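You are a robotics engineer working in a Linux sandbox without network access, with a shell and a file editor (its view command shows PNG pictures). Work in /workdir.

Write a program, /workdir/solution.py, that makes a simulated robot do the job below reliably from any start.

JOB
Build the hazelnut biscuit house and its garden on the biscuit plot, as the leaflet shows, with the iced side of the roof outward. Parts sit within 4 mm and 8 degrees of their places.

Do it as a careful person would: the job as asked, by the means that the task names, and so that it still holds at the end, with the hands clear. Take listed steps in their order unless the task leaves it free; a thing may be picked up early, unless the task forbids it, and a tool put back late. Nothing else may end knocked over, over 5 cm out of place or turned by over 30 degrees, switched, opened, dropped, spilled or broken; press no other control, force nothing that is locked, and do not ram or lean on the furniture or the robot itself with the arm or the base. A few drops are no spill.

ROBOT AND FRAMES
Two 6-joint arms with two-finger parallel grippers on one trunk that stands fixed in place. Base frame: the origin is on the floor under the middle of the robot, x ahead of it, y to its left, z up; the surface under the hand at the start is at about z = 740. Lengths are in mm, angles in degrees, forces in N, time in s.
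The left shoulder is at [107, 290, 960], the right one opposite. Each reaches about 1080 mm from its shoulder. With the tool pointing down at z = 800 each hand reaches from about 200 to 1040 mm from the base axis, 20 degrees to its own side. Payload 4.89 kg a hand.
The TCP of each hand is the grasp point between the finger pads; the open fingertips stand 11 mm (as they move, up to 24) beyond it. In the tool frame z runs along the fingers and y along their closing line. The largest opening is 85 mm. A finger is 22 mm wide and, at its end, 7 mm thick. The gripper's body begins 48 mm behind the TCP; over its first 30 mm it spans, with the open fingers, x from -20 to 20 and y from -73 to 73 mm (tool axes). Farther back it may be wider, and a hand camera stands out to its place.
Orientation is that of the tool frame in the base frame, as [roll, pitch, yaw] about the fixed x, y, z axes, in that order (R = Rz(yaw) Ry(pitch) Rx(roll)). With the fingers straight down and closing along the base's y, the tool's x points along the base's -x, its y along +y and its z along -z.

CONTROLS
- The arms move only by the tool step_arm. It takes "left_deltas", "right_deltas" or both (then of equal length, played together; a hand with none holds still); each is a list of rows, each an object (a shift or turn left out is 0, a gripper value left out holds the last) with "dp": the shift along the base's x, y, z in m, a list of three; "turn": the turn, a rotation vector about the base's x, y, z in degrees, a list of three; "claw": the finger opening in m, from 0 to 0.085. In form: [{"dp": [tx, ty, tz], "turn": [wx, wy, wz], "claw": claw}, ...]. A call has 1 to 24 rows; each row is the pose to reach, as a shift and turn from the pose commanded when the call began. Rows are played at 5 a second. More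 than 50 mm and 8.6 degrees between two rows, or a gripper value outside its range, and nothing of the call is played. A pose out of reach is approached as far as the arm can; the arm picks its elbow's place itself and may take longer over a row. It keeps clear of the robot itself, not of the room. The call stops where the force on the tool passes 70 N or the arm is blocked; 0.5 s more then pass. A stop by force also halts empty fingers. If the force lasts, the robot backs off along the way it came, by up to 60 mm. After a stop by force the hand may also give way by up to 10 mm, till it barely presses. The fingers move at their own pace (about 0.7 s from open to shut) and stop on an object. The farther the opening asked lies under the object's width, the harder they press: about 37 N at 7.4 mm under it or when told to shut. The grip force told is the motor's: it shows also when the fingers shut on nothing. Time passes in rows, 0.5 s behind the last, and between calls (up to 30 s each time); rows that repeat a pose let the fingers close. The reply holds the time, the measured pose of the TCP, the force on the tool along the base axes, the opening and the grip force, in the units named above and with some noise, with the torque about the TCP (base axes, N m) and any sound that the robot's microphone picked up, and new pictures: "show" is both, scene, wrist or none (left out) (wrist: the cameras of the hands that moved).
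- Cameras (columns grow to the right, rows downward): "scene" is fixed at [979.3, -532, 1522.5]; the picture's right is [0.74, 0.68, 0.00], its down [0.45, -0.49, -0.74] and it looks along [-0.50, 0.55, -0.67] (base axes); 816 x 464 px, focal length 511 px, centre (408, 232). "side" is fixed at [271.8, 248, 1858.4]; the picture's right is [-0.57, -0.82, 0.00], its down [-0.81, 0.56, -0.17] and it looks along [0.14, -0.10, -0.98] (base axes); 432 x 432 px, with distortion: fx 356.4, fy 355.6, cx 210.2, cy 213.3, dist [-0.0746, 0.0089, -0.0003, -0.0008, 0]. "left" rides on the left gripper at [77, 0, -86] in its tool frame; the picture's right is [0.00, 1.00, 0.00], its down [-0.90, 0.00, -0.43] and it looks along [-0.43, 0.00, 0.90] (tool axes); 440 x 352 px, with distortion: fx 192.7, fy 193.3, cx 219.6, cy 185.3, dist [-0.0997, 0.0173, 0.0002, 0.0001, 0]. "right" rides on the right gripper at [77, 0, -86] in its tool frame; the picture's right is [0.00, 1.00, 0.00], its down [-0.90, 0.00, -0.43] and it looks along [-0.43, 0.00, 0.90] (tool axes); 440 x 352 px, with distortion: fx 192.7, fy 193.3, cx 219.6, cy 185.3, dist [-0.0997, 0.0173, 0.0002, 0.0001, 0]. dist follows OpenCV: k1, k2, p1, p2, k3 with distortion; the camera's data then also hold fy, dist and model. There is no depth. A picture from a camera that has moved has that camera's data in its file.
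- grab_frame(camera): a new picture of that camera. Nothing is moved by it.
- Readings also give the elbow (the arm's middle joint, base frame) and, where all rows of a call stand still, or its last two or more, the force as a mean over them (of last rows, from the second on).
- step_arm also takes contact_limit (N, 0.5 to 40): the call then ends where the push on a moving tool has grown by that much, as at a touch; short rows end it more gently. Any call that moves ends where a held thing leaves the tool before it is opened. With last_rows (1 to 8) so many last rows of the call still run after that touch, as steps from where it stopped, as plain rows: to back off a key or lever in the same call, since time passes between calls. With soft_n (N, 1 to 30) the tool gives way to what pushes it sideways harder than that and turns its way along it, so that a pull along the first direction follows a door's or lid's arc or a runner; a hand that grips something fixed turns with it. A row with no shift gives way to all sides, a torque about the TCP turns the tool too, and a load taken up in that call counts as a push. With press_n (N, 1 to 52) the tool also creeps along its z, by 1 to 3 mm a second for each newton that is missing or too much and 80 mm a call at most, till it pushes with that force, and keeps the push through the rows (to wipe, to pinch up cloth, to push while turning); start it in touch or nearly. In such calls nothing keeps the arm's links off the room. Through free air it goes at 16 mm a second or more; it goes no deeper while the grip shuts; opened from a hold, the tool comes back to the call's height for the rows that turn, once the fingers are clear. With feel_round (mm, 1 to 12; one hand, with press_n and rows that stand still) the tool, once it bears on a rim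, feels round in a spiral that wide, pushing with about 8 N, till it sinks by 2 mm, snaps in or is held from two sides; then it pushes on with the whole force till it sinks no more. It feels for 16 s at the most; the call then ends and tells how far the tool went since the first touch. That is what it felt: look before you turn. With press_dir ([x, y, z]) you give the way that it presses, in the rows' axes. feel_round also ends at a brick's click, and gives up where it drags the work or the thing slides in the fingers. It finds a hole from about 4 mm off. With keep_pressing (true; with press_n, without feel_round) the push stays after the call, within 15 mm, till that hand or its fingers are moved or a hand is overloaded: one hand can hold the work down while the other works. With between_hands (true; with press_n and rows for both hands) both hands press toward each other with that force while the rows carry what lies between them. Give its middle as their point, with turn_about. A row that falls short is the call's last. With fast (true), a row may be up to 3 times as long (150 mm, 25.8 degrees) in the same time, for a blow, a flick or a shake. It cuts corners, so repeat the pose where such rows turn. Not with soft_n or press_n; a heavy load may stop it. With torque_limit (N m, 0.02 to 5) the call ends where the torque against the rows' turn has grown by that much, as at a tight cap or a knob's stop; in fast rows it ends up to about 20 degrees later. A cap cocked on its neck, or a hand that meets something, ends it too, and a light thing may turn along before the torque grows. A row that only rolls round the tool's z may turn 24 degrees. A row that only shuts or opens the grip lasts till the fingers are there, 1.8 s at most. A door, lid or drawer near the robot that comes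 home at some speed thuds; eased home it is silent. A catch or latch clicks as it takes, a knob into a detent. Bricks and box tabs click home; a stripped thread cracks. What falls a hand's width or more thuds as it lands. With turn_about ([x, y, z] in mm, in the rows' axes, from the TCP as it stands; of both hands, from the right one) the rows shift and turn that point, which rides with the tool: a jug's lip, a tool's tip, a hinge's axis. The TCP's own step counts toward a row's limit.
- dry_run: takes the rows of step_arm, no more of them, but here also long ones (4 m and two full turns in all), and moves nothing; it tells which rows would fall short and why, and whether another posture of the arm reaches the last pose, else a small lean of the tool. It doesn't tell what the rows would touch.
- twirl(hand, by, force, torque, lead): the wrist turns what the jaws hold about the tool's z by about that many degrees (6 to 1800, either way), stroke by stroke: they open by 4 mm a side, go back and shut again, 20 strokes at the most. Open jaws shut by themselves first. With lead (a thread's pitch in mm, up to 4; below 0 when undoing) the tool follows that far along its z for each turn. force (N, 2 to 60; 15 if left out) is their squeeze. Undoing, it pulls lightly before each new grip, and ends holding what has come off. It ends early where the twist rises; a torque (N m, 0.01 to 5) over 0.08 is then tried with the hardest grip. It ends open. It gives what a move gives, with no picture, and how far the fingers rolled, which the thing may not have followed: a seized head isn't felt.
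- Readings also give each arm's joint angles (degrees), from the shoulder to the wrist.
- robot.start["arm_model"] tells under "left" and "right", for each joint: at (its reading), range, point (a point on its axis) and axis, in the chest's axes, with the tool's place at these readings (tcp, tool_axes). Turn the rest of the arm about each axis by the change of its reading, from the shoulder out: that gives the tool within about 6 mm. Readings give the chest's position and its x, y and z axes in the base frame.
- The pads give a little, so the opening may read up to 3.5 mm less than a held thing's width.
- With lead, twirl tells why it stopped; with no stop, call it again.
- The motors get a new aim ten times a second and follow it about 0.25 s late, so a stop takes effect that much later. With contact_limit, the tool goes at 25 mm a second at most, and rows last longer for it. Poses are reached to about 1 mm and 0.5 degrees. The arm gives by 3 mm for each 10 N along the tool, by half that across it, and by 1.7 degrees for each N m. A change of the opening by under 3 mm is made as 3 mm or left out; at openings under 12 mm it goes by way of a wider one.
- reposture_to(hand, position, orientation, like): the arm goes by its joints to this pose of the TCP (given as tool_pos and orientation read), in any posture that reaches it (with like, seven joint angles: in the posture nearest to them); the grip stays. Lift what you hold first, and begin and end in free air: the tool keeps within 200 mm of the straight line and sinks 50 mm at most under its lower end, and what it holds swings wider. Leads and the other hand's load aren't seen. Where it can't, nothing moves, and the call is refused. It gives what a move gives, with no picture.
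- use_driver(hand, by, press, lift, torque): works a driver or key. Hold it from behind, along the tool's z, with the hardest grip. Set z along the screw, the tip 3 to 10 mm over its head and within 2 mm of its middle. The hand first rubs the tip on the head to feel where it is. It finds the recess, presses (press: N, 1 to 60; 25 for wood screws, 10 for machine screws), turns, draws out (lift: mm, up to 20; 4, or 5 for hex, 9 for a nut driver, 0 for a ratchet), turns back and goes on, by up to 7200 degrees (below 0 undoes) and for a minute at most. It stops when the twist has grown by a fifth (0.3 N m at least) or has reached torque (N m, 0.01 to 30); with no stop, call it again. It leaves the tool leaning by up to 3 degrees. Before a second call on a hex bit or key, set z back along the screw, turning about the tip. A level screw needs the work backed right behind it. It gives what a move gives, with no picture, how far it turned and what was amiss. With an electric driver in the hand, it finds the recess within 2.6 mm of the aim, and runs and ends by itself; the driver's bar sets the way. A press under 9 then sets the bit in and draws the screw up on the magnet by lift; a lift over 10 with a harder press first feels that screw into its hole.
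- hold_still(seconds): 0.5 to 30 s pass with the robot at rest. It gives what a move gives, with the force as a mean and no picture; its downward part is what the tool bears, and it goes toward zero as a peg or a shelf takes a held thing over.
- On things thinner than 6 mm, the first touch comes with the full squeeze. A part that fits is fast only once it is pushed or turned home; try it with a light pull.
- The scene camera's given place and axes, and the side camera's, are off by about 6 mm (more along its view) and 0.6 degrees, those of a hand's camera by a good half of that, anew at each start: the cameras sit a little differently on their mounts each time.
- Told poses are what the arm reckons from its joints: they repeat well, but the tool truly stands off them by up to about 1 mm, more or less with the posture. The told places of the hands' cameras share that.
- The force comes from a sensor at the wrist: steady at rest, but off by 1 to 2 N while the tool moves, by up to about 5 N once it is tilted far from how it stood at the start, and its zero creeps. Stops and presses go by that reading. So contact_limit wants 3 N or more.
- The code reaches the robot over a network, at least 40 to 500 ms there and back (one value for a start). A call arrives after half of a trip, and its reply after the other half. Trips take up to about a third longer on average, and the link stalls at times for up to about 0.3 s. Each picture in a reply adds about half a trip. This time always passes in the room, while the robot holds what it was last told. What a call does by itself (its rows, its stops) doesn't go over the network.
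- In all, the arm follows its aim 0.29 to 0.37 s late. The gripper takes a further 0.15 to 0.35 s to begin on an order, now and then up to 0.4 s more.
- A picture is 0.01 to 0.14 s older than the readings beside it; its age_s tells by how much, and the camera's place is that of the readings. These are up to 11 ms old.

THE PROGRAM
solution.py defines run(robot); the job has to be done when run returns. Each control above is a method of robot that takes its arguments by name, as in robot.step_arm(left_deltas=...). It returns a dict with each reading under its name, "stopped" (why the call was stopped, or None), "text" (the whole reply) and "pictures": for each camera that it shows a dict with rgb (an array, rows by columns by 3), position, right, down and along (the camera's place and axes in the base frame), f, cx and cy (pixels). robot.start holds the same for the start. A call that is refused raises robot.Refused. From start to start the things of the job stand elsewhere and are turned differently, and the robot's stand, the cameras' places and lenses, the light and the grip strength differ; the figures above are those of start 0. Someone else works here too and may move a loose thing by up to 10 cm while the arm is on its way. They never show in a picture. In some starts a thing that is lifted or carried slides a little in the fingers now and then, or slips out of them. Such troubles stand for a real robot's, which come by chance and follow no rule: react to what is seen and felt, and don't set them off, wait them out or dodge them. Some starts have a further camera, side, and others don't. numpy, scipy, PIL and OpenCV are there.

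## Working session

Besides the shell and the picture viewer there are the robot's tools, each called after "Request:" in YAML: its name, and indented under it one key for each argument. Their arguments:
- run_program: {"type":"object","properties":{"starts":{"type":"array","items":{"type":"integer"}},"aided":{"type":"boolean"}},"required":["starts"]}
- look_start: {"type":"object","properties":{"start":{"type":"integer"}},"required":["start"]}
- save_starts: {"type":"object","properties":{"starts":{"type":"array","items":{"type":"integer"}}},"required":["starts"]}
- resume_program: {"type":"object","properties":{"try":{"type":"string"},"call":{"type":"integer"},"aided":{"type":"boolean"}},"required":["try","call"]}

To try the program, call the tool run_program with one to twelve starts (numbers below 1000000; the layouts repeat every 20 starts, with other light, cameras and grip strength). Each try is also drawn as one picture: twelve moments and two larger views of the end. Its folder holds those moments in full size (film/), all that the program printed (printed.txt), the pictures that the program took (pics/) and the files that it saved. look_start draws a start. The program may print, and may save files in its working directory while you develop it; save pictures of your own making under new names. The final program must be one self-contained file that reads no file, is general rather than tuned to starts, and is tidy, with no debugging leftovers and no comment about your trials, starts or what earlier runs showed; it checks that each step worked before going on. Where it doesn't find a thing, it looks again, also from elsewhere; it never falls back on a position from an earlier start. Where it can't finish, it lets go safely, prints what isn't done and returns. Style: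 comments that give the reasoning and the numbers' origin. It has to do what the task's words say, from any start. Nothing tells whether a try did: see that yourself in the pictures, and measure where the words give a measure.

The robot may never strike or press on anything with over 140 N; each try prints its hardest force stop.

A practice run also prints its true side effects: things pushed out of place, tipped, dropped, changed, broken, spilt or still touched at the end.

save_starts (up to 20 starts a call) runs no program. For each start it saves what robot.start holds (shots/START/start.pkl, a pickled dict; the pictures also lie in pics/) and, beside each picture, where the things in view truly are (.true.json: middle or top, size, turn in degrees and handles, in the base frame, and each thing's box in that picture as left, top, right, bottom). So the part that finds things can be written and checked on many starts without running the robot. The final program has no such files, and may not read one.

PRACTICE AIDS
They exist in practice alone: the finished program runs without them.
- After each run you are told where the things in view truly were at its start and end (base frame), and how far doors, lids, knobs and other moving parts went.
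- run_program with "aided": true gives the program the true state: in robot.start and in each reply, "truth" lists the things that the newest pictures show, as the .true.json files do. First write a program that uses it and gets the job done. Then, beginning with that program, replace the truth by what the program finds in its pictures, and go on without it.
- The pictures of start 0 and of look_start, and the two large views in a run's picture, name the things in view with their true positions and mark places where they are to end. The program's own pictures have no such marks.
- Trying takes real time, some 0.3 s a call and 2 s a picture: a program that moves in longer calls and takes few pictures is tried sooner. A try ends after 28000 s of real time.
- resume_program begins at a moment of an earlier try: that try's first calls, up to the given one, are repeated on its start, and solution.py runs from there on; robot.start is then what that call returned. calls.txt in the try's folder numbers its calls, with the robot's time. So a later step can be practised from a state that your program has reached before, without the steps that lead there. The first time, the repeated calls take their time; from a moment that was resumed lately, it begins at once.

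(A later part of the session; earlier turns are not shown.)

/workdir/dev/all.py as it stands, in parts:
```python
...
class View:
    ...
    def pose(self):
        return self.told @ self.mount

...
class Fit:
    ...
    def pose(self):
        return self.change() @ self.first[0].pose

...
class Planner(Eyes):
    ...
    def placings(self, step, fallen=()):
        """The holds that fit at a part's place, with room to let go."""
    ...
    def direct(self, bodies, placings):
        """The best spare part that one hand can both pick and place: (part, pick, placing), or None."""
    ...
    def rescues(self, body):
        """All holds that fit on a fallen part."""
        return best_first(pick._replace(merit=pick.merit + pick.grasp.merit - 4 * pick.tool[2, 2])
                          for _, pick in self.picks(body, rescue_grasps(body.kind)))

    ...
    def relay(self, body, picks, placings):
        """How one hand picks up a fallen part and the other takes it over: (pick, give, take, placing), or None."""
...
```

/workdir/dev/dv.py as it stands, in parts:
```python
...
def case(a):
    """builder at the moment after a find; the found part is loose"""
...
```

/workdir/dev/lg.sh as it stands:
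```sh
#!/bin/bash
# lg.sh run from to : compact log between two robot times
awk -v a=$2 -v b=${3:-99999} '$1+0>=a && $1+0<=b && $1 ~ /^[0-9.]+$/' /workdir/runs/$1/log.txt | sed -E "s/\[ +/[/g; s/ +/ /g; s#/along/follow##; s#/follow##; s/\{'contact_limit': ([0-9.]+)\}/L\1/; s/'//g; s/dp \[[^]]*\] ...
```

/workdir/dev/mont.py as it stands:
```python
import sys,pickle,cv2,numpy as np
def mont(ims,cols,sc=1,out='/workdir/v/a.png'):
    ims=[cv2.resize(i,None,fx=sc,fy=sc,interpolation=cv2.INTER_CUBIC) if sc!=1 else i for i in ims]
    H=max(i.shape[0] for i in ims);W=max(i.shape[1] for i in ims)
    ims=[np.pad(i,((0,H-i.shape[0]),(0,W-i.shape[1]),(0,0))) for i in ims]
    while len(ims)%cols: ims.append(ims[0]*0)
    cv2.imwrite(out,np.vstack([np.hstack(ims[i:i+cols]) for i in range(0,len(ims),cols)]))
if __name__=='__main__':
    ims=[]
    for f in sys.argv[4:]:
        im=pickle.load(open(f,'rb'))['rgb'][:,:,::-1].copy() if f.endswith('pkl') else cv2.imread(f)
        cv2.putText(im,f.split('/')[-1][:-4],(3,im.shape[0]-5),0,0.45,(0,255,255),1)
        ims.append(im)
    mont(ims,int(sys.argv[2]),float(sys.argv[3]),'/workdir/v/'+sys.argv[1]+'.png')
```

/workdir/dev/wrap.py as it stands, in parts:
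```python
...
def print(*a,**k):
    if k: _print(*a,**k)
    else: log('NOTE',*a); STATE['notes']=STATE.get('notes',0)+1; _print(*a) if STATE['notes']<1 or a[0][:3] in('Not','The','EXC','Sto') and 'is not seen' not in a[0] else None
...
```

Request:
run_program:
  starts: [501,504,508,512,517,519]

```text
start 501: the program ran to its end; ended at 2503 s after 1309 calls; force stops 0; side effects: none; picture: runs/046_start501/film.png
truly, at the start (base frame, mm): biscuit plot middle [471.0, 86.0, 750.0], turned -96.0 degrees; biscuit wall middle [328.0, -214.0, 785.0], turned -96.0 degrees; window gable middle [582.0, -240.0, 808.0], turned -96.0 degrees; roof panel middle [480.0, -230.0, 796.0], turned 61.0 degrees; fir tree foot middle [525.0, 435.0, 775.0], turned -90.0 degrees; fir tree crown middle [576.0, 435.0, 786.0], turned -90.0 degrees; gate post middle [372.0, 465.0, 776.0], turned -90.0 degrees; biscuit wall middle [379.0, -219.0, 785.0], turned -96.0 degrees; doorway gable middle [531.0, -235.0, 808.0], turned -96.0 degrees; roof panel middle [430.0, -225.0, 796.0], turned 61.0 degrees; fir tree foot middle [525.0, 335.0, 775.0], turned -90.0 degrees; fir tree crown middle [576.0, 335.0, 786.0], turned -90.0 degrees; gate post middle [321.0, 465.0, 776.0], turned -90.0 degrees; biscuit fence middle [474.0, 435.0, 768.0], turned -90.0 degrees; biscuit fence middle [474.0, 335.0, 768.0], turned -90.0 degrees; biscuit fence middle [423.0, 435.0, 768.0], turned -90.0 degrees
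truly, at the end (base frame, mm): biscuit plot middle [471.0, 86.0, 750.0], turned -96.0 degrees; biscuit wall middle [491.0, 132.0, 788.0], turned 174.0 degrees; window gable middle [532.0, 79.0, 820.0], turned -96.0 degrees; roof panel middle [489.0, 127.0, 850.0], turned -96.0 degrees; fir tree foot middle [542.0, 192.0, 779.0], turned 84.0 degrees; fir tree crown middle [543.0, 192.0, 798.0], turned 174.0 degrees; gate post middle [374.0, 121.0, 778.0], turned -96.0 degrees; biscuit wall middle [481.0, 37.0, 788.0], turned 174.0 degrees; doorway gable middle [441.0, 90.0, 820.0], turned -96.0 degrees; roof panel middle [482.0, 46.0, 847.0], turned 83.0 degrees; fir tree foot middle [520.0, -32.0, 779.0], turned -96.0 degrees; fir tree crown middle [519.0, -31.0, 798.0], turned -6.0 degrees; gate post middle [369.0, 70.0, 778.0], turned 129.0 degrees; biscuit fence middle [449.0, 220.0, 771.0], turned -6.0 degrees; biscuit fence middle [364.0, 12.0, 771.0], turned -95.0 degrees; biscuit fence middle [380.0, 180.0, 771.0], turned -95.0 degrees
The house and its garden are built.

start 504: the program ran to its end; ended at 3430 s after 1931 calls; force stops 0; side effects: none; picture: runs/046_start504/film.png
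truly, at the start (base frame, mm): biscuit plot middle [536.0, -92.0, 750.0], turned -175.0 degrees; biscuit wall middle [380.0, -381.0, 785.0], turned -81.0 degrees; window gable middle [632.0, -342.0, 808.0], turned -81.0 degrees; roof panel middle [532.0, -358.0, 796.0], turned 76.0 degrees; fir tree foot middle [580.0, 286.0, 775.0], turned -92.0 degrees; fir tree crown middle [631.0, 284.0, 786.0], turned -92.0 degrees; gate post middle [429.0, 321.0, 776.0], turned -92.0 degrees; biscuit wall middle [431.0, -373.0, 785.0], turned -81.0 degrees; doorway gable middle [582.0, -350.0, 808.0], turned -81.0 degrees; roof panel middle [481.0, -365.0, 796.0], turned 76.0 degrees; fir tree foot middle [577.0, 186.0, 775.0], turned -92.0 degrees; fir tree crown middle [628.0, 184.0, 786.0], turned -92.0 degrees; gate post middle [378.0, 323.0, 776.0], turned -92.0 degrees; biscuit fence middle [529.0, 288.0, 768.0], turned -92.0 degrees; biscuit fence middle [526.0, 188.0, 768.0], turned -92.0 degrees; biscuit fence middle [478.0, 289.0, 768.0], turned -92.0 degrees
truly, at the end (base frame, mm): biscuit plot middle [536.0, -91.0, 750.0], turned -175.0 degrees; biscuit wall middle [586.0, -103.0, 788.0], turned -85.0 degrees; window gable middle [542.0, -152.0, 820.0], turned 5.0 degrees; roof panel middle [577.0, -104.0, 846.0], turned -175.0 degrees; fir tree foot middle [653.0, -142.0, 779.0], turned -175.0 degrees; fir tree crown middle [653.0, -142.0, 798.0], turned -86.0 degrees; gate post middle [554.0, 10.0, 778.0], turned -85.0 degrees; biscuit wall middle [490.0, -111.0, 788.0], turned -85.0 degrees; doorway gable middle [535.0, -61.0, 820.0], turned 5.0 degrees; roof panel middle [500.0, -110.0, 847.0], turned 5.0 degrees; fir tree foot middle [429.0, -160.0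, 779.0], turned -175.0 degrees; fir tree crown middle [428.0, -161.0, 798.0], turned -85.0 degrees; gate post middle [502.0, 6.0, 778.0], turned -84.0 degrees; biscuit fence middle [664.0, -45.0, 771.0], turned -85.0 degrees; biscuit fence middle [613.0, 15.0, 771.0], turned -176.0 degrees; biscuit fence middle [401.0, -68.0, 771.0], turned -85.0 degrees
The house and its garden are built.

start 508: the program ran to its end; ended at 2649 s after 1503 calls; force stops 0; side effects: none; picture: runs/046_start508/film.png
truly, at the start (base frame, mm): biscuit plot middle [590.0, 32.0, 750.0], turned -85.0 degrees; biscuit wall middle [479.0, -290.0, 785.0], turned -86.0 degrees; window gable middle [733.0, -271.0, 808.0], turned -86.0 degrees; roof panel middle [631.0, -279.0, 796.0], turned 71.0 degrees; fir tree foot middle [685.0, 388.0, 775.0], turned -94.0 degrees; fir tree crown middle [736.0, 384.0, 786.0], turned -94.0 degrees; gate post middle [535.0, 430.0, 776.0], turned -94.0 degrees; biscuit wall middle [530.0, -286.0, 785.0], turned -86.0 degrees; doorway gable middle [682.0, -275.0, 808.0], turned -86.0 degrees; roof panel middle [581.0, -283.0, 796.0], turned 71.0 degrees; fir tree foot middle [678.0, 289.0, 775.0], turned -94.0 degrees; fir tree crown middle [728.0, 285.0, 786.0], turned -94.0 degrees; gate post middle [484.0, 434.0, 776.0], turned -94.0 degrees; biscuit fence middle [634.0, 392.0, 768.0], turned -94.0 degrees; biscuit fence middle [627.0, 292.0, 768.0], turned -94.0 degrees; biscuit fence middle [583.0, 396.0, 768.0], turned -94.0 degrees
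truly, at the end (base frame, mm): biscuit plot middle [590.0, 32.0, 750.0], turned -85.0 degrees; biscuit wall middle [600.0, 81.0, 788.0], turned -175.0 degrees; window gable middle [650.0, 38.0, 820.0], turned -85.0 degrees; roof panel middle [607.0, -4.0, 847.0], turned 95.0 degrees; fir tree foot middle [640.0, 149.0, 779.0], turned -85.0 degrees; fir tree crown middle [640.0, 150.0, 798.0], turned -175.0 degrees; gate post middle [493.0, -3.0, 778.0], turned 104.0 degrees; biscuit wall middle [609.0, -14.0, 788.0], turned -175.0 degrees; doorway gable middle [558.0, 30.0, 820.0], turned -85.0 degrees; roof panel middle [602.0, 73.0, 847.0], turned -85.0 degrees; fir tree foot middle [660.0, -73.0, 779.0], turned -85.0 degrees; fir tree crown middle [660.0, -73.0, 798.0], turned -178.0 degrees; gate post middle [488.0, 48.0, 778.0], turned -175.0 degrees; biscuit fence middle [483.0, 108.0, 771.0], turned -85.0 degrees; biscuit fence middle [498.0, -61.0, 771.0], turned -85.0 degrees; biscuit fence middle [543.0, 160.0, 771.0], turned -175.0 degrees
The house and its garden are built.

start 512: the program ran to its end; ended at 3200 s after 1594 calls; force stops 0; side effects: none; picture: runs/046_start512/film.png
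truly, at the start (base frame, mm): biscuit plot middle [667.0, -44.0, 750.0], turned 177.0 degrees; biscuit wall middle [518.0, -385.0, 785.0], turned -87.0 degrees; window gable middle [772.0, -370.0, 808.0], turned -87.0 degrees; roof panel middle [670.0, -376.0, 796.0], turned 70.0 degrees; fir tree foot middle [725.0, 285.0, 775.0], turned -90.0 degrees; fir tree crown middle [776.0, 285.0, 786.0], turned -90.0 degrees; gate post middle [572.0, 315.0, 776.0], turned -90.0 degrees; biscuit wall middle [569.0, -382.0, 785.0], turned -87.0 degrees; doorway gable middle [721.0, -373.0, 808.0], turned -87.0 degrees; roof panel middle [619.0, -379.0, 796.0], turned 70.0 degrees; fir tree foot middle [725.0, 185.0, 775.0], turned -90.0 degrees; fir tree crown middle [776.0, 185.0, 786.0], turned -90.0 degrees; gate post middle [521.0, 315.0, 776.0], turned -90.0 degrees; biscuit fence middle [674.0, 285.0, 768.0], turned -90.0 degrees; biscuit fence middle [674.0, 185.0, 768.0], turned -90.0 degrees; biscuit fence middle [623.0, 285.0, 768.0], turned -90.0 degrees
truly, at the end (base frame, mm): biscuit plot middle [667.0, -44.0, 750.0], turned 177.0 degrees; biscuit wall middle [715.0, -61.0, 788.0], turned -93.0 degrees; window gable middle [666.0, -105.0, 820.0], turned -3.0 degrees; roof panel middle [706.0, -62.0, 847.0], turned 177.0 degrees; fir tree foot middle [776.0, -110.0, 779.0], turned -3.0 degrees; fir tree crown middle [776.0, -110.0, 798.0], turned -93.0 degrees; gate post middle [572.0, 315.0, 776.0], turned -90.0 degrees; biscuit wall middle [619.0, -57.0, 788.0], turned -93.0 degrees; doorway gable middle [670.0, -13.0, 820.0], turned -3.0 degrees; roof panel middle [630.0, -56.0, 847.0], turned -3.0 degrees; fir tree foot middle [552.0, -98.0, 779.0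], turned 177.0 degrees; fir tree crown middle [551.0, -98.0, 798.0], turned -93.0 degrees; gate post middle [521.0, 315.0, 776.0], turned -90.0 degrees; biscuit fence middle [745.0, 182.0, 760.0], turned -82.0 degrees; biscuit fence middle [674.0, 185.0, 768.0], turned -90.0 degrees; biscuit fence middle [623.0, 285.0, 768.0], turned -90.0 degrees
Not done: right side fence, left front fence, right front fence, left gate post, right gate post.
given up ['chimney', 'left side fence']

start 517: the program ran to its end; ended at 1766 s after 981 calls; force stops 0; side effects: none; picture: runs/046_start517/film.png
truly, at the start (base frame, mm): biscuit plot middle [589.0, 93.0, 750.0], turned -89.0 degrees; biscuit wall middle [474.0, -192.0, 785.0], turned -92.0 degrees; window gable middle [728.0, -199.0, 808.0], turned -92.0 degrees; roof panel middle [626.0, -196.0, 796.0], turned 65.0 degrees; fir tree foot middle [675.0, 435.0, 775.0], turned -90.0 degrees; fir tree crown middle [726.0, 435.0, 786.0], turned -90.0 degrees; gate post middle [522.0, 465.0, 776.0], turned -90.0 degrees; biscuit wall middle [525.0, -193.0, 785.0], turned -92.0 degrees; doorway gable middle [677.0, -197.0, 808.0], turned -92.0 degrees; roof panel middle [575.0, -195.0, 796.0], turned 65.0 degrees; fir tree foot middle [675.0, 335.0, 775.0], turned -90.0 degrees; fir tree crown middle [726.0, 335.0, 786.0], turned -90.0 degrees; gate post middle [471.0, 465.0, 776.0], turned -90.0 degrees; biscuit fence middle [624.0, 435.0, 768.0], turned -90.0 degrees; biscuit fence middle [624.0, 335.0, 768.0], turned -90.0 degrees; biscuit fence middle [573.0, 435.0, 768.0], turned -90.0 degrees
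truly, at the end (base frame, mm): biscuit plot middle [589.0, 93.0, 750.0], turned -89.0 degrees; biscuit wall middle [602.0, 142.0, 788.0], turned -179.0 degrees; window gable middle [650.0, 96.0, 820.0], turned -89.0 degrees; roof panel middle [602.0, 133.0, 847.0], turned -89.0 degrees; fir tree foot middle [646.0, 207.0, 779.0], turned -88.0 degrees; fir tree crown middle [645.0, 206.0, 798.0], turned -179.0 degrees; gate post middle [489.0, 64.0, 778.0], turned -88.0 degrees; biscuit wall middle [605.0, 46.0, 788.0], turned -179.0 degrees; doorway gable middle [557.0, 93.0, 820.0], turned -89.0 degrees; roof panel middle [605.0, 56.0, 847.0], turned 91.0 degrees; fir tree foot middle [652.0, -18.0, 779.0], turned -89.0 degrees; fir tree crown middle [651.0, -18.0, 798.0], turned -179.0 degrees; gate post middle [488.0, 116.0, 778.0], turned 64.0 degrees; biscuit fence middle [486.0, 175.0, 771.0], turned -88.0 degrees; biscuit fence middle [491.0, 5.0, 771.0], turned -88.0 degrees; biscuit fence middle [551.0, 224.0, 771.0], turned -179.0 degrees
The house and its garden are built.

start 519: the program ran to its end; ended at 3363 s after 1964 calls; force stops 0; side effects: none; picture: runs/046_start519/film.png
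truly, at the start (base frame, mm): biscuit plot middle [601.0, -24.0, 750.0], turned -89.0 degrees; biscuit wall middle [433.0, -372.0, 785.0], turned -73.0 degrees; window gable middle [677.0, -298.0, 808.0], turned -73.0 degrees; roof panel middle [580.0, -328.0, 796.0], turned 84.0 degrees; fir tree foot middle [625.0, 335.0, 775.0], turned -90.0 degrees; fir tree crown middle [676.0, 335.0, 786.0], turned -90.0 degrees; gate post middle [472.0, 365.0, 776.0], turned -90.0 degrees; biscuit wall middle [482.0, -357.0, 785.0], turned -73.0 degrees; doorway gable middle [629.0, -313.0, 808.0], turned -73.0 degrees; roof panel middle [531.0, -343.0, 796.0], turned 84.0 degrees; fir tree foot middle [625.0, 235.0, 775.0], turned -90.0 degrees; fir tree crown middle [676.0, 235.0, 786.0], turned -90.0 degrees; gate post middle [421.0, 365.0, 776.0], turned -90.0 degrees; biscuit fence middle [574.0, 335.0, 768.0], turned -90.0 degrees; biscuit fence middle [574.0, 235.0, 768.0], turned -90.0 degrees; biscuit fence middle [523.0, 335.0, 768.0], turned -90.0 degrees
truly, at the end (base frame, mm): biscuit plot middle [601.0, -24.0, 750.0], turned -89.0 degrees; biscuit wall middle [616.0, 25.0, 788.0], turned 1.0 degrees; window gable middle [663.0, -22.0, 820.0], turned -89.0 degrees; roof panel middle [617.0, 16.0, 847.0], turned -89.0 degrees; fir tree foot middle [659.0, 89.0, 779.0], turned -89.0 degrees; fir tree crown middle [658.0, 90.0, 798.0], turned -179.0 degrees; gate post middle [501.0, 0.0, 778.0], turned -151.0 degrees; biscuit wall middle [618.0, -71.0, 788.0], turned 1.0 degrees; doorway gable middle [572.0, -24.0, 820.0], turned -89.0 degrees; roof panel middle [618.0, -61.0, 847.0], turned 91.0 degrees; fir tree foot middle [664.0, -135.0, 779.0], turned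 -89.0 degrees; fir tree crown middle [663.0, -135.0, 798.0], turned -179.0 degrees; gate post middle [502.0, -52.0, 778.0], turned -152.0 degrees; biscuit fence middle [563.0, 108.0, 771.0], turned 1.0 degrees; biscuit fence middle [568.0, -157.0, 771.0], turned -179.0 degrees; biscuit fence middle [501.0, 58.0, 771.0], turned -89.0 degrees
The house and its garden are built.
```

```bash
cd /workdir/dev; python notes.py '046*' | grep -v ":$" | cut -c1-420
```

```text
046_start501
461 right roof panel: DROP@bring F57(z765 y1.0) Rr17.6/0.5, SLIP F69(z765 y1.0) Rr17.6/0.5,
796 ridge roll: DROP@lift F86(z762 y0.9)
963 left fir foot: SLIP F108(z764 y1.0) Rl55.0/0.5, SLIP F120(z764 y1.0) Rl52.0/0.5,
1436 left fir crown: DROP@bring F145(z752 y0.8) Rl76.0/-0.5,
1828 right side fence: DROP@bring F174(z780 y0.0)
2044 left front fence: DROP@ins F196(z770 y0.0)
2153 right front fence: DROP@lift F208(z768 y0.1)
2401 right gate post: The house and its garden are built
046_start504
72 left wall: DROP@bring F27(z763 y1.0) Rr65.0/0.,
371 doorway gable: DROP@ins F54(z819 y0.0)
452 window gable: DROP@ins F67(z819 y0.0)
543 door: DROP@bring F79(z744 y1.0) Rl28.0/0.,
758 left roof panel: DROP@bring F98(z771 y0.9) Rr17.6/0.5, SLIP F110(z771 y0.9) Rr17.6/0.5, MET may not lie as it was seen F122(z771 y0.9) Rr17.6/-0.5, MET Rr83.2/0.5, a move was refused row 1 steps farther than a row can; nothing moved F136(z771 y0.9) Rr83.2/0.5, MET may not lie as it was seen F148(z771 y0.9) Rr83.2/-0.5, SLIP F160(z770 y0.9) Rr83.2/-0.5, SLIP F172(z771 y0.9) Rr83.2/-0.5, arm fell short F188(z788 y0
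1900 right roof panel: DROP@ins F222(z763 y1.0) Rr17.6/0.5,
2186 left fir foot: SLIP F251(z776 y0.2)
2317 right fir foot: DROP@ins F268(z778 y0.0)
2473 right fir crown: DROP@bring F285(z794 y0.0)
2630 left side fence: DROP@bring F302(z748 y1.0) Rl41.0/0.,
2893 right side fence: DROP@bring F322(z775 y0.2)
3059 left front fence: DROP@bring F339(z768 y0.0)
3300 right gate post: DROP@ins F367(z778 y0.0) The house and its garden are built
046_start508
130 right wall: DROP@ins F34(z788 y0.0)
270 window gable: DROP@bring F51(z814 y0.0)
420 door: DROP@bring F68(z778 y0.0)
514 left roof panel: DROP@lift F80(z796 y0.0)
703 ridge roll: DROP@bring F102(z746 y0.8)
816 chimney: DROP@bring F115(z825 y0.0)
940 left fir foot: DROP@ins F133(z779 y0.0)
1018 right fir foot: SLIP F145(z776 y0.2) SLIP F157(z761 y1.0) Rl42.0/0.,
1335 right fir crown: DROP@bring F184(z799 y0.0)
1421 left side fence: DROP@bring F196(z748 y1.0) Rl60.0/0.,
1692 left front fence: DROP@bring F220(z770 y0.0)
1779 right front fence: DROP@bring F232(z764 y1.0) Rr60.0/0.5,
2069 right gate post: DROP@bring F257(z746 y0.6) R0 had to be slid to a better spot F267(z746 y1.0) R0 RELOC F279(z754 y1.0) may not lie as it was seen F289(z754 y1.0) Rl12.0/0., The house and its garden are built
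046_start512
73 left wall: DROP@bring F27(z780 y0.0)
244 right wall: DROP@bring F49(z797 y0.0)
575 left roof panel: DROP@bring F92(z754 y1.0) Rr17.6/-0.5,
828 chimney: DROP@bring NF+ F194(z755 y1.0) R0 had to be slid to a better spot NF F222(z753 y1.0) R0 had to be slid to a better spot NF F241(z754 y1.0) may not lie as it was seen NF F260(z753 y1.0) R0 had to be slid to a better spot NF++ GIVEN UP chimney
2598 left fir foot: DROP@ins F379(z778 y0.0)
2828 left side fence: DROP@bring F406(z761 y1.0) out of reach+ may not lie as it was seen F416(z761 y1.0) out of reach++ may not lie as it was seen F426(z761 y1.0) out of reach++ may not lie as it was seen F436(z760 y1.0) out of reach++ GIVEN UP left side fence right side , left front , right front , left gate , right gate
046_start517
131 right wall: DROP@ins F36(z788 y0.0)
283 window gable: DROP@bring F51(z821 y0.0)
621 chimney: DROP@bring F89(z757 y1.0) Rr18.0/0.,
826 right fir foot: DROP@bring F113(z779 y0.0)
1187 left gate post: DROP@bring F157(z754 y0.7) Rl12.0/0., SLIP F171(z754 y0.7) R0 RELOC F183(z763 y1.0) may not lie as it was seen F193(z763 y1.0) Rl12.0/0.,
1694 right gate post: The house and its garden are built
046_start519
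66 left wall: DROP@ins F28(z787 y0.0)
147 right wall: DROP@bring F40(z760 y1.0) Rr65.0/0.,
380 window gable: DROP@bring F63(z757 y1.0) Rr54.5/0.5, SLIP F75(z757 y1.0) Rr54.5/0.5, is not clearly seen in hand SLIP F89(z756 y1.0) may not lie as it was seen F99(z756 y1.0) Rr54.5/0.5,
814 door: DROP@ins F119(z778 y0.0)
960 right roof panel: DROP@bring F137(z764 y1.0) Rr17.6/0.5, MET Rr17.6/-0.5, MET may not lie as it was seen F151(z764 y1.0) Rr17.6/-0.5, MET Rr17.6/0.5, MET Rr83.2/-0.5, MET may not lie as it was seen F167(z764 y1.0) Rr17.6/0.5, MET Rr83.2/0.5, SLIP F181(z764 y1.0) Rr17.6/-0.5, MET may not lie as it was seen F193(z764 y1.0) Rr83.2/0.5, MET Rr83.2/-0.5,
1758 ridge roll: DROP@bring F215(z755 y0.2)
1926 left fir foot: DROP@bring F237(z787 y0.0)
2069 right fir foot: DROP@bring F255(z788 y0.0)
2280 left side fence: DROP@bring F282(z748 y1.0) Rl60.0/0.,
2440 right side fence: DROP@bring F301(z743 y1.0) Rr41.0/0.5, NOGRIP Rr41.0/0.,
2811 left gate post: DROP@ins F333(z778 y0.0)
2905 right gate post: DROP@bring F345(z746 y0.3) Rl12.0/0., has slid too far in fingers F360(z746 y0.9) Rl12.0/0., The house and its garden are built
```

```bash
cd /workdir/dev; W=140 ./lg.sh 046_start512 2880 2960 | tail -12; cat > t.py <<'E'
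from dv import *
import traceback
E,b,body,step=case('046s512:406')
print(body.centre,body.pose[:3,:3])
P=b.placings(step,[body]); R=b.rescues(body); print(len(P),len(R))
try:
    print(b.direct([body],P) is not None)
    x=b.relay(body,R,P); print(x and [h.tool[:3,2:] for h in x])
except Trouble: traceback.print_exc()
E
python t.py
```

```text
 2918.7 #1497 l along/follow 16 -> [785. 180.6 941.8] [179.8 -0.4 179.9] F [1.2 -0.5 -1.3] w 84.8 0.2 
 2936.6 #1498 picture 407 left find/look_about/views/view
 2936.6 #1500 l along/follow 7 -> [784.6 90. 917.7] [149.8 0.3 -180. ] F [1.6 1.3 -1.5] w 84.8 0.1 
 2939.2 #1501 picture 408 left find/look_about/views/view
 2939.2 #1503 l along/follow 20 -> [802.8 218.3 963.2] [162.6 3. -80.5] F [0.8 -0.9 -2. ] w 84.8 0.2 
 2944.4 #1504 picture 409 left find/look_about/views/view
 2944.4 #1506 l along/follow 24 -> [770.6 243.7 933.8] [-159.1 21.1 136.6] F [1. -1.5 -0.6] w 84.8 0.0 
 2950.5 #1507 l along/follow 2 -> [770.7 243.8 932.7] [-159.8 22.5 133.9] F [0.8 -1.5 -1. ] w 84.8 0.1 
 2951.7 #1508 picture 410 left find/look_about/views/view
 2951.7 #1510 l along/follow 15 -> [688.5 181. 938.5] [-179.7 30.2 -179.8] F [0.9 0.7 -0.7] w 84.8 0.1 
 2955.9 #1511 picture 411 left find/look_about/views/view
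 2955.9 #1513 l along/follow 7 -> [797.8 180.8 853.3] [-179.8 -0.1 -179.8] F [0.8 -0.7 -1.5] w 84.8 0.1 
[743.39 180.84 759.5 ] [[ 0.14 -0.    0.99]
 [-0.99  0.    0.14]
 [ 0.   -1.    0.  ]]
290 144
FalseTraceback (most recent call last):
  File "/workdir/dev/t.py", line 8, in <module>
    x=b.relay(body,R,P); print(x and [h.tool[:3,2:] for h in x])
  File "/workdir/dev/all.py", line 2158, in relay
    pose = self.meeting(body, pick, grasp, placing)
  File "/workdir/dev/all.py", line 2190, in meeting
    and self.can_meet(giver, give, taker, take)):
        ~~~~~~~~~~~~~^^^^^^^^^^^^^^^^^^^^^^^^^^
  File "/workdir/dev/all.py", line 2200, in can_meet
    second = [taker.pose] * 8 + line(taker, take @ shift(z=-70)) + [take]
                                ~~~~^^^^^^^^^^^^^^^^^^^^^^^^^^^^
  File "/workdir/dev/all.py", line 2197, in line
    return list(stance_poses(np.linspace(hand.stance(), hand.stance(pose), 9)[1:]))
                                                        ~~~~~~~~~~~^^^^^^
  File "/workdir/dev/all.py", line 866, in stance
    raise Trouble("out of reach")
dv.Trouble: out of reach
```

```bash
cd /workdir/dev; grep -E "fit \['work', '(build|check)', 'review'\] roof|=====|NOTE" /workdir/runs/046_start501/log.txt | awk '$1+0>400 && $1+0<1000 || $1+0>2440' | sed -E "s/\[ +/[/g; s/ +/ /g; s/\['work', //" | cut -c1-130 | head -40
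```

```text
 461.0 fit 'build', 'review'] roof 1 step [0.25 -0.47 -1.54 -0.57 -0.13 -0.11] sup 0.76 seen 162
 461.0 ===== right roof panel
 499.3 NOTE SIMULATED DROP 'build', 'bring', 'along'] 3 18
 503.1 NOTE Right roof panel: the roof slipped out of the fingers.
 551.8 NOTE found roof [493. -233. 765.] up [-0. 1. 0.] err None pictures to 57
 551.8 ===== right roof panel
 569.1 NOTE relay ('right', np.float64(17.6), array([0.5, 0. , 0.9]), array([518., -100., 824.]))
 614.0 NOTE Right roof panel: the roof slipped out of the fingers.
 663.1 NOTE found roof [495. -231. 765.] up [-0. 1. 0.] err None pictures to 69
 663.1 ===== right roof panel
 680.0 NOTE relay ('right', np.float64(17.6), array([0.5, 0. , 0.9]), array([518., -100., 824.]))
 796.0 fit 'build', 'review'] roof 1 step [-0.42 0.68 -1.55 -0.01 0. -0.06] sup 0.79 seen 285
 796.0 fit 'build', 'review'] roof 1 step [0.54 -1.26 -0. -0.24 -0.08 0.05] sup 0.89 seen 119
 796.0 ===== ridge roll
 819.3 NOTE SIMULATED DROP ['fetch', 'pick', 'straight', 'along'] 3 4
 823.0 NOTE Ridge roll: the roll slipped out of the fingers.
 866.2 NOTE found roll [332. 349. 762.] up [-0.49 -0.86 -0.12] err None pictures to 86
 866.2 ===== ridge roll
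 919.9 fit 'build', 'review'] roof 1 step [-0.55 0.5 -1.23 0.23 -0.09 -0.05] sup 0.86 seen 157
 919.9 fit 'build', 'review'] roof 1 step [0.62 -1.61 0.44 -0.19 -0.05 0.05] sup 0.87 seen 159
 919.9 ===== chimney
 963.6 fit 'build', 'review'] roof 1 step [-1.47 0.29 -2.26 -0.46 -0.1 0.16] sup 0.81 seen 104
 963.6 fit 'build', 'review'] roof 1 step [1.3 -1.48 0.1 -0.19 -0.05 0.06] sup 0.93 seen 126
 963.6 ===== left fir foot
 2475.1 fit 'build', 'review'] roof 1 step [-0.88 -0.04 -0.01 -0.61 -0.23 0. ] sup 0.87 seen 38
 2475.1 fit 'build', 'review'] roof 1 step [0.32 0.39 0.15 -0.44 -0.81 -0.84] sup 0.90 seen 151
 2497.0 fit 'check', 'review'] roof 1 step [-0.5 5.51 -0.65 -0.07 0.31 5.8 ] sup 0.79 seen 385
 2497.0 fit 'check', 'review'] roof 1 step [0.05 -0.23 0.07 0.09 -0.95 -0.64] sup 0.89 seen 331
 2503.3 NOTE The house and its garden are built.
```

```bash
cd /workdir/dev; grep -E "review'\] roof|=====" /workdir/runs/046_start501/log.txt | awk '$1+0>960' | sed -E "s/\[ +/[/g; s/ +/ /g; s/fit \['work', //; s/'review'\] roof 1 step//" | cut -c1-110 | head -40; awk '$1+0>960' /workdir/runs/046_start501/log.txt | grep -E "stopped" | grep -v "feel" | sed -E "s/\[ +/[/g; s/ +/ /g; s/dp \[[^]]*\] //" | cut -c1-200 | head
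```

```text
 963.6 'build',  [-1.47 0.29 -2.26 -0.46 -0.1 0.16] sup 0.81 seen 104
 963.6 'build',  [1.3 -1.48 0.1 -0.19 -0.05 0.06] sup 0.93 seen 126
 963.6 ===== left fir foot
 1073.6 ===== left fir foot
 1218.7 ===== left fir foot
 1366.1 'build',  [0.78 1. -2.65 -1.6 1.83 1.09] sup 0.84 seen 141
 1366.1 'build',  [0. 0. 0. 0. 0. 0.] sup 0.00 seen 0
 1366.1 ===== right fir foot
 1436.2 'build',  [0. 0. 0. 0. 0. 0.] sup 0.00 seen 0
 1436.2 'build',  [0.78 -0.62 -0.33 0.01 -0.43 -1.2 ] sup 0.99 seen 159
 1436.2 ===== left fir crown
 1542.9 ===== left fir crown
 1691.8 'build',  [-0.11 1.79 -1.25 0.33 1.88 1.52] sup 0.63 seen 102
 1691.8 'build',  [0. 0. 0. 0. 0. 0.] sup 0.00 seen 0
 1691.8 ===== right fir crown
 1767.8 'build',  [0.42 2.64 -0.49 -0.13 0.36 3.08] sup 0.52 seen 72
 1767.8 'build',  [0.64 -0.85 -0.67 -0.03 -0.68 -0.77] sup 0.96 seen 173
 1767.8 ===== left side fence
 1828.2 'build',  [-0.8 0.77 -1.37 1.45 0.32 1.49] sup 0.53 seen 134
 1828.2 'build',  [0.36 -0.35 -0.09 0.05 -0.64 -0.49] sup 0.89 seen 18
 1828.2 ===== right side fence
 1940.5 ===== right side fence
 2044.1 'build',  [0. 0. 0. 0. 0. 0.] sup 0.00 seen 0
 2044.1 'build',  [-0.15 -0.67 -0.29 -0.25 -0.82 -0.97] sup 0.93 seen 121
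 2044.1 ===== left front fence
 2153.3 ===== right front fence
 2254.0 ===== right front fence
 2332.2 'build',  [0. 0. 0. 0. 0. 0.] sup 0.00 seen 0
 2332.2 'build',  [0.13 0.35 0.08 -0.37 -0.83 -0.69] sup 0.91 seen 144
 2332.2 ===== left gate post
 2401.6 'build',  [0.2 1.74 -1.67 1.9 1.51 2.75] sup 0.80 seen 81
 2401.6 'build',  [-0.18 0.17 -0.3 -0.6 -0.14 -0.78] sup 0.79 seen 81
 2401.6 ===== right gate post
 2475.1 'build',  [-0.88 -0.04 -0.01 -0.61 -0.23 0. ] sup 0.87 seen 38
 2475.1 'build',  [0.32 0.39 0.15 -0.44 -0.81 -0.84] sup 0.90 seen 151
 2497.0 'check',  [-0.5 5.51 -0.65 -0.07 0.31 5.8 ] sup 0.79 seen 385
 2497.0 'check',  [0.05 -0.23 0.07 0.09 -0.95 -0.64] sup 0.89 seen 331
 1003.6 #551 l along/follow/follow 15 -> [543.8 192.9 845. ] [180. 0.2 -95.7] F [1.1 -0.6 -0.6] w 0.0 1.2 stopped in row 15 (left hand): the held thing left the tool; the commanded pose is now the mea
 1147.6 #618 l along/follow/follow 24 -> [546.7 175.6 871.7] [-180. 30.2 38.2] F [1.2 -1. 0.2] w 52.1 0.0 stopped in row 6 (left hand): the held thing left the tool; the commanded pose is now the meas
```

```bash
cd /workdir/dev; W=135 ./lg.sh 046_start501 985 1330 | grep -v "picture\|along/follow [0-9]* -> .* w 8[45]" | head -64
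```

```text
 986.4 #541 l fingers/follow 2 -> [526.3 434.4 795.7] [-179.9 0.1 -90.3] F [1.1 -1.5 1. ] w 6.8 2.5 
 987.9 #542 l fingers/follow 2 -> [526.3 434.4 795.7] [-179.9 0.1 -90.3] F [1. -1.5 1.1] w 14.0 0.1 
 989.6 #543 l fingers/follow 2 -> [526.3 434.4 795.7] [-179.9 0.1 -90.3] F [1.1 -1.4 1.1] w 6.8 1.5 
 991.4 #544 l fingers/follow 2 -> [526.3 434.4 795.7] [-179.9 0.1 -90.3] F [1.2 -1.4 0.8] w 14.0 0.1 
 993.1 #545 l fingers/follow 2 -> [526.3 434.4 795.7] [-179.9 0.1 -90.3] F [0.9 -1.5 1. ] w 6.8 1.9 
 994.7 #546 l fingers/follow 2 -> [526.3 434.4 795.7] [-179.9 0.1 -90.3] F [1.1 -1.1 1. ] w 14.0 0.1 
 996.2 #547 l fingers/follow 2 -> [526.3 434.4 795.7] [-179.9 0.1 -90.3] F [1.1 -1.7 1. ] w 6.8 1.9 
 998.0 #548 l fingers/follow 2 -> [526.3 434.4 795.7] [-179.9 0.1 -90.3] F [1. -1.5 0.9] w 14.0 0.1 
 999.7 #549 l fingers/follow 2 -> [526.3 434.4 795.7] [-179.9 0.1 -90.3] F [1.2 -1.3 1. ] w 6.8 17.5 
 1001.6 #550 l along/follow 5 -> [526.1 434.3 840.2] [179.7 0.2 -90.4] F [0.5 -0.8 -0.3] w 6.8 17.6 
 1003.6 #551 l along/follow 15 -> [543.8 192.9 845. ] [180. 0.2 -95.7] F [1.1 -0.6 -0.6] w 0.0 1.2 stopped in row 15 (left hand): the h
 1008.3 !!!!! TROUBLE the foot slipped out of the fingers
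 1008.3 NOTE Left fir foot: the foot slipped out of the fingers.
 1008.3 #552 l fingers/follow 2 -> [543.8 192.9 845.1] [180. 0.1 -95.6] F [1.2 -0.6 -0.6] w 4.9 0.0 
 1009.6 #554 l along/follow 9 -> [543.6 193.2 930. ] [180. 0.1 -95.7] F [0.5 -0.2 -0.3] w 4.9 0.0 
 1073.6 ===== left fir foot
 1090.8 NOTE relay (left, np.float64(55.0), array([0.5, 0. , 0.9]), array([423., 254., 837.]))
 1090.8 #590 l along/follow 24 -> [537.4 194. 853.3] [-179.8 30. 38.1] F [0.6 -1.4 -0.4] w 69.1 0.0 
 1101.7 #591 l along/follow 1 -> [537.4 194.2 852.2] [-179.8 30. 38.2] F [0.4 -1.2 0.2] w 69.1 0.1 
 1102.9 #594 l along/follow 9 -> [592. 123.6 853. ] [179.7 30.2 37.6] F [0.9 -0.9 0.3] w 69.1 0.1 
 1106.4 #596 l along/follow 10 -> [565. 159.2 796.8] [179.9 29.7 38.2] F [1.5 -1. 0.2] w 69.1 0.0 
 1109.9 #597 l feel/follow 7 L4 -> [564.7 158. 783.8] [179.9 29.7 38.2] F [1.5 -0.4 -0.3] w 69.1 0.1 
 1112.2 #598 l fingers/follow 2 -> [564.7 158. 783.8] [-179.7 30.1 38.4] F [1.6 -0.7 0.1] w 54.3 0.0 
 1114.0 #599 l fingers/follow 2 -> [564.8 158. 783.8] [-179.7 30.1 38.4] F [1.6 -0.5 0.1] w 62.4 0.1 
 1115.7 #600 l fingers/follow 2 -> [564.8 158. 783.8] [-179.7 30.1 38.4] F [1.6 -0.6 0. ] w 54.3 0.0 
 1117.5 #601 l fingers/follow 2 -> [564.8 158. 783.8] [-179.7 30.1 38.4] F [1.5 -0.6 0.2] w 62.4 0.1 
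 1119.2 #602 l fingers/follow 2 -> [564.8 158. 783.8] [-179.7 30.1 38.4] F [1.6 -0.5 0.2] w 54.3 0.1 
 1121.0 #603 l fingers/follow 2 -> [564.8 158. 783.8] [-179.7 30.1 38.4] F [1.6 -0.6 0. ] w 62.4 0.0 
 1122.7 #604 l fingers/follow 2 -> [564.8 158. 783.8] [-179.7 30.1 38.4] F [1.6 -0.7 0.3] w 54.0 1.3 
 1124.5 #605 l fingers/follow 2 -> [564.8 158. 783.8] [-179.7 30.1 38.4] F [1.6 -0.7 0.7] w 62.1 0.0 
 1126.2 #606 l fingers/follow 2 -> [564.8 158. 783.8] [-179.7 30.1 38.4] F [1.7 -0.7 0.6] w 54.0 0.2 
 1127.7 #607 l fingers/follow 2 -> [564.8 158. 783.9] [-179.7 30.1 38.4] F [1.5 -0.7 0.2] w 62.1 0.0 
 1129.9 #608 l fingers/follow 2 -> [564.8 158. 783.9] [-179.7 30.1 38.4] F [1.6 -0.5 0.4] w 54.0 1.4 
 1131.6 #609 l fingers/follow 2 -> [564.8 158. 783.9] [-179.7 30.1 38.4] F [1.8 -0.7 0.3] w 62.1 0.0 
 1133.4 #610 l fingers/follow 2 -> [564.9 158. 784.3] [-179.8 30.1 38.3] F [1.5 -0.9 1.8] w 53.2 1.1 
 1135.1 #611 l fingers/follow 2 -> [564.9 158.1 783.8] [-179.8 30.1 38.3] F [1.2 -0.5 0.2] w 62.1 0.2 
 1136.9 #612 l fingers/follow 2 -> [564.9 158.1 784. ] [-179.9 30.2 38.3] F [1. -0.7 0.8] w 54.0 0.7 
 1138.6 #613 l fingers/follow 2 -> [565. 158.1 784. ] [-179.9 30.2 38.3] F [1.2 -0.5 0. ] w 61.6 0.0 
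 1140.3 #614 l fingers/follow 2 -> [565.1 158.5 784.6] [180. 30.2 38.3] F [1.1 -0.4 1.7] w 52.9 0.5 
 1142.1 #615 l fingers/follow 2 -> [565. 158.4 783.5] [180. 30.2 38.3] F [0.8 -0.7 -0.2] w 62.1 0.1 
 1143.8 #616 l fingers/follow 2 -> [565.1 158.4 783.7] [180. 30.2 38.2] F [0.9 -0.4 1.2] w 53.7 3.3 
 1145.6 #617 l along/follow 4 -> [565.1 158.3 813.5] [180. 30.2 38.3] F [1.2 -0.7 -0.1] w 53.7 3.2 
 1147.6 #618 l along/follow 24 -> [546.7 175.6 871.7] [-180. 30.2 38.2] F [1.2 -1. 0.2] w 52.1 0.0 stopped in row 6 (left hand): the he
 1149.8 !!!!! TROUBLE the foot slipped out of the fingers
 1149.8 NOTE Left fir foot: the foot slipped out of the fingers.
 1149.8 #619 l fingers/follow 2 -> [546.7 175.7 871.7] [-180. 30.2 38.2] F [1.3 -1.2 0.3] w 56.7 0.0 
 1151.5 #621 l along/follow 9 -> [564.5 189.5 950.9] [-180. 30.1 38.2] F [0.8 -1.1 -0.5] w 57.2 0.0 
 1218.7 ===== left fir foot
 1232.9 NOTE relay (left, np.float64(52.0), array([0.5, 0. , 0.9]), array([364., -97., 813.]))
 1232.9 #658 l along/follow 15 -> [536.8 181.8 853.1] [-179.7 30. 119. ] F [0.5 -1.2 0. ] w 65.9 0.1 
 1241.6 #661 l along/follow 6 -> [615.7 226.3 852.8] [-180. 30.2 118.8] F [-0.4 -0.5 0.3] w 65.9 0.1 
 1244.5 #663 l along/follow 7 -> [576.7 203.2 799. ] [179.6 29.8 118.7] F [0.4 -0.5 0.5] w 65.9 0.1 
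 1247.4 #664 l feel/follow 7 L4 -> [576.9 204. 783.2] [-179.6 30. 119. ] F [0. -0.8 -0.3] w 65.9 0.0 
 1249.7 #665 l fingers/follow 2 -> [576.8 204.1 783.7] [-179.7 30. 119. ] F [0.1 -0.2 1.5] w 52.1 0.0 
 1251.5 #666 l fingers/follow 2 -> [576.7 204.1 783.7] [-179.7 30. 119. ] F [0.1 -0.7 -0.5] w 59.1 0.1 
 1253.2 #667 l fingers/follow 2 -> [576.5 204.3 783.8] [-179.7 29.9 119. ] F [-0.6 -0.7 0.9] w 52.1 1.2 
 1254.9 #668 l fingers/follow 2 -> [576.6 204.2 782.8] [-179.7 30. 119. ] F [-0.4 -0.7 -0.5] w 58.9 0.1 
 1256.7 #669 l fingers/follow 2 -> [576.6 204.3 783.5] [-179.9 29.9 119. ] F [0.1 -0.4 1. ] w 52.1 1.8 
 1258.4 #670 l fingers/follow 2 -> [576.4 204.2 783.5] [-179.9 29.9 119. ] F [-0.3 -0.7 -0.3] w 58.9 0.1 
 1260.2 #671 l fingers/follow 2 -> [576.3 204.3 783.7] [-179.9 29.9 119. ] F [-1.1 -0.8 0.8] w 52.1 2.0 
 1261.7 #672 l fingers/follow 2 -> [576.3 204.3 783.7] [-179.9 29.9 119. ] F [-0.3 -1.2 -0.4] w 58.9 0.0 
 1263.5 #673 l fingers/follow 2 -> [576.3 204.3 783.8] [-179.9 29.9 119. ] F [-0.4 -1.1 -0.6] w 52.1 2.1 
 1265.2 #674 l fingers/follow 2 -> [576.3 204.3 783.8] [-179.9 29.9 119. ] F [-0.4 -1.2 -0.7] w 59.7 0.0 
 1267.0 #675 l fingers/follow 2 -> [577.2 204.4 783.9] [-179.9 29.9 119. ] F [0.3 -0.8 -0.1] w 52.1 2.0 
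```

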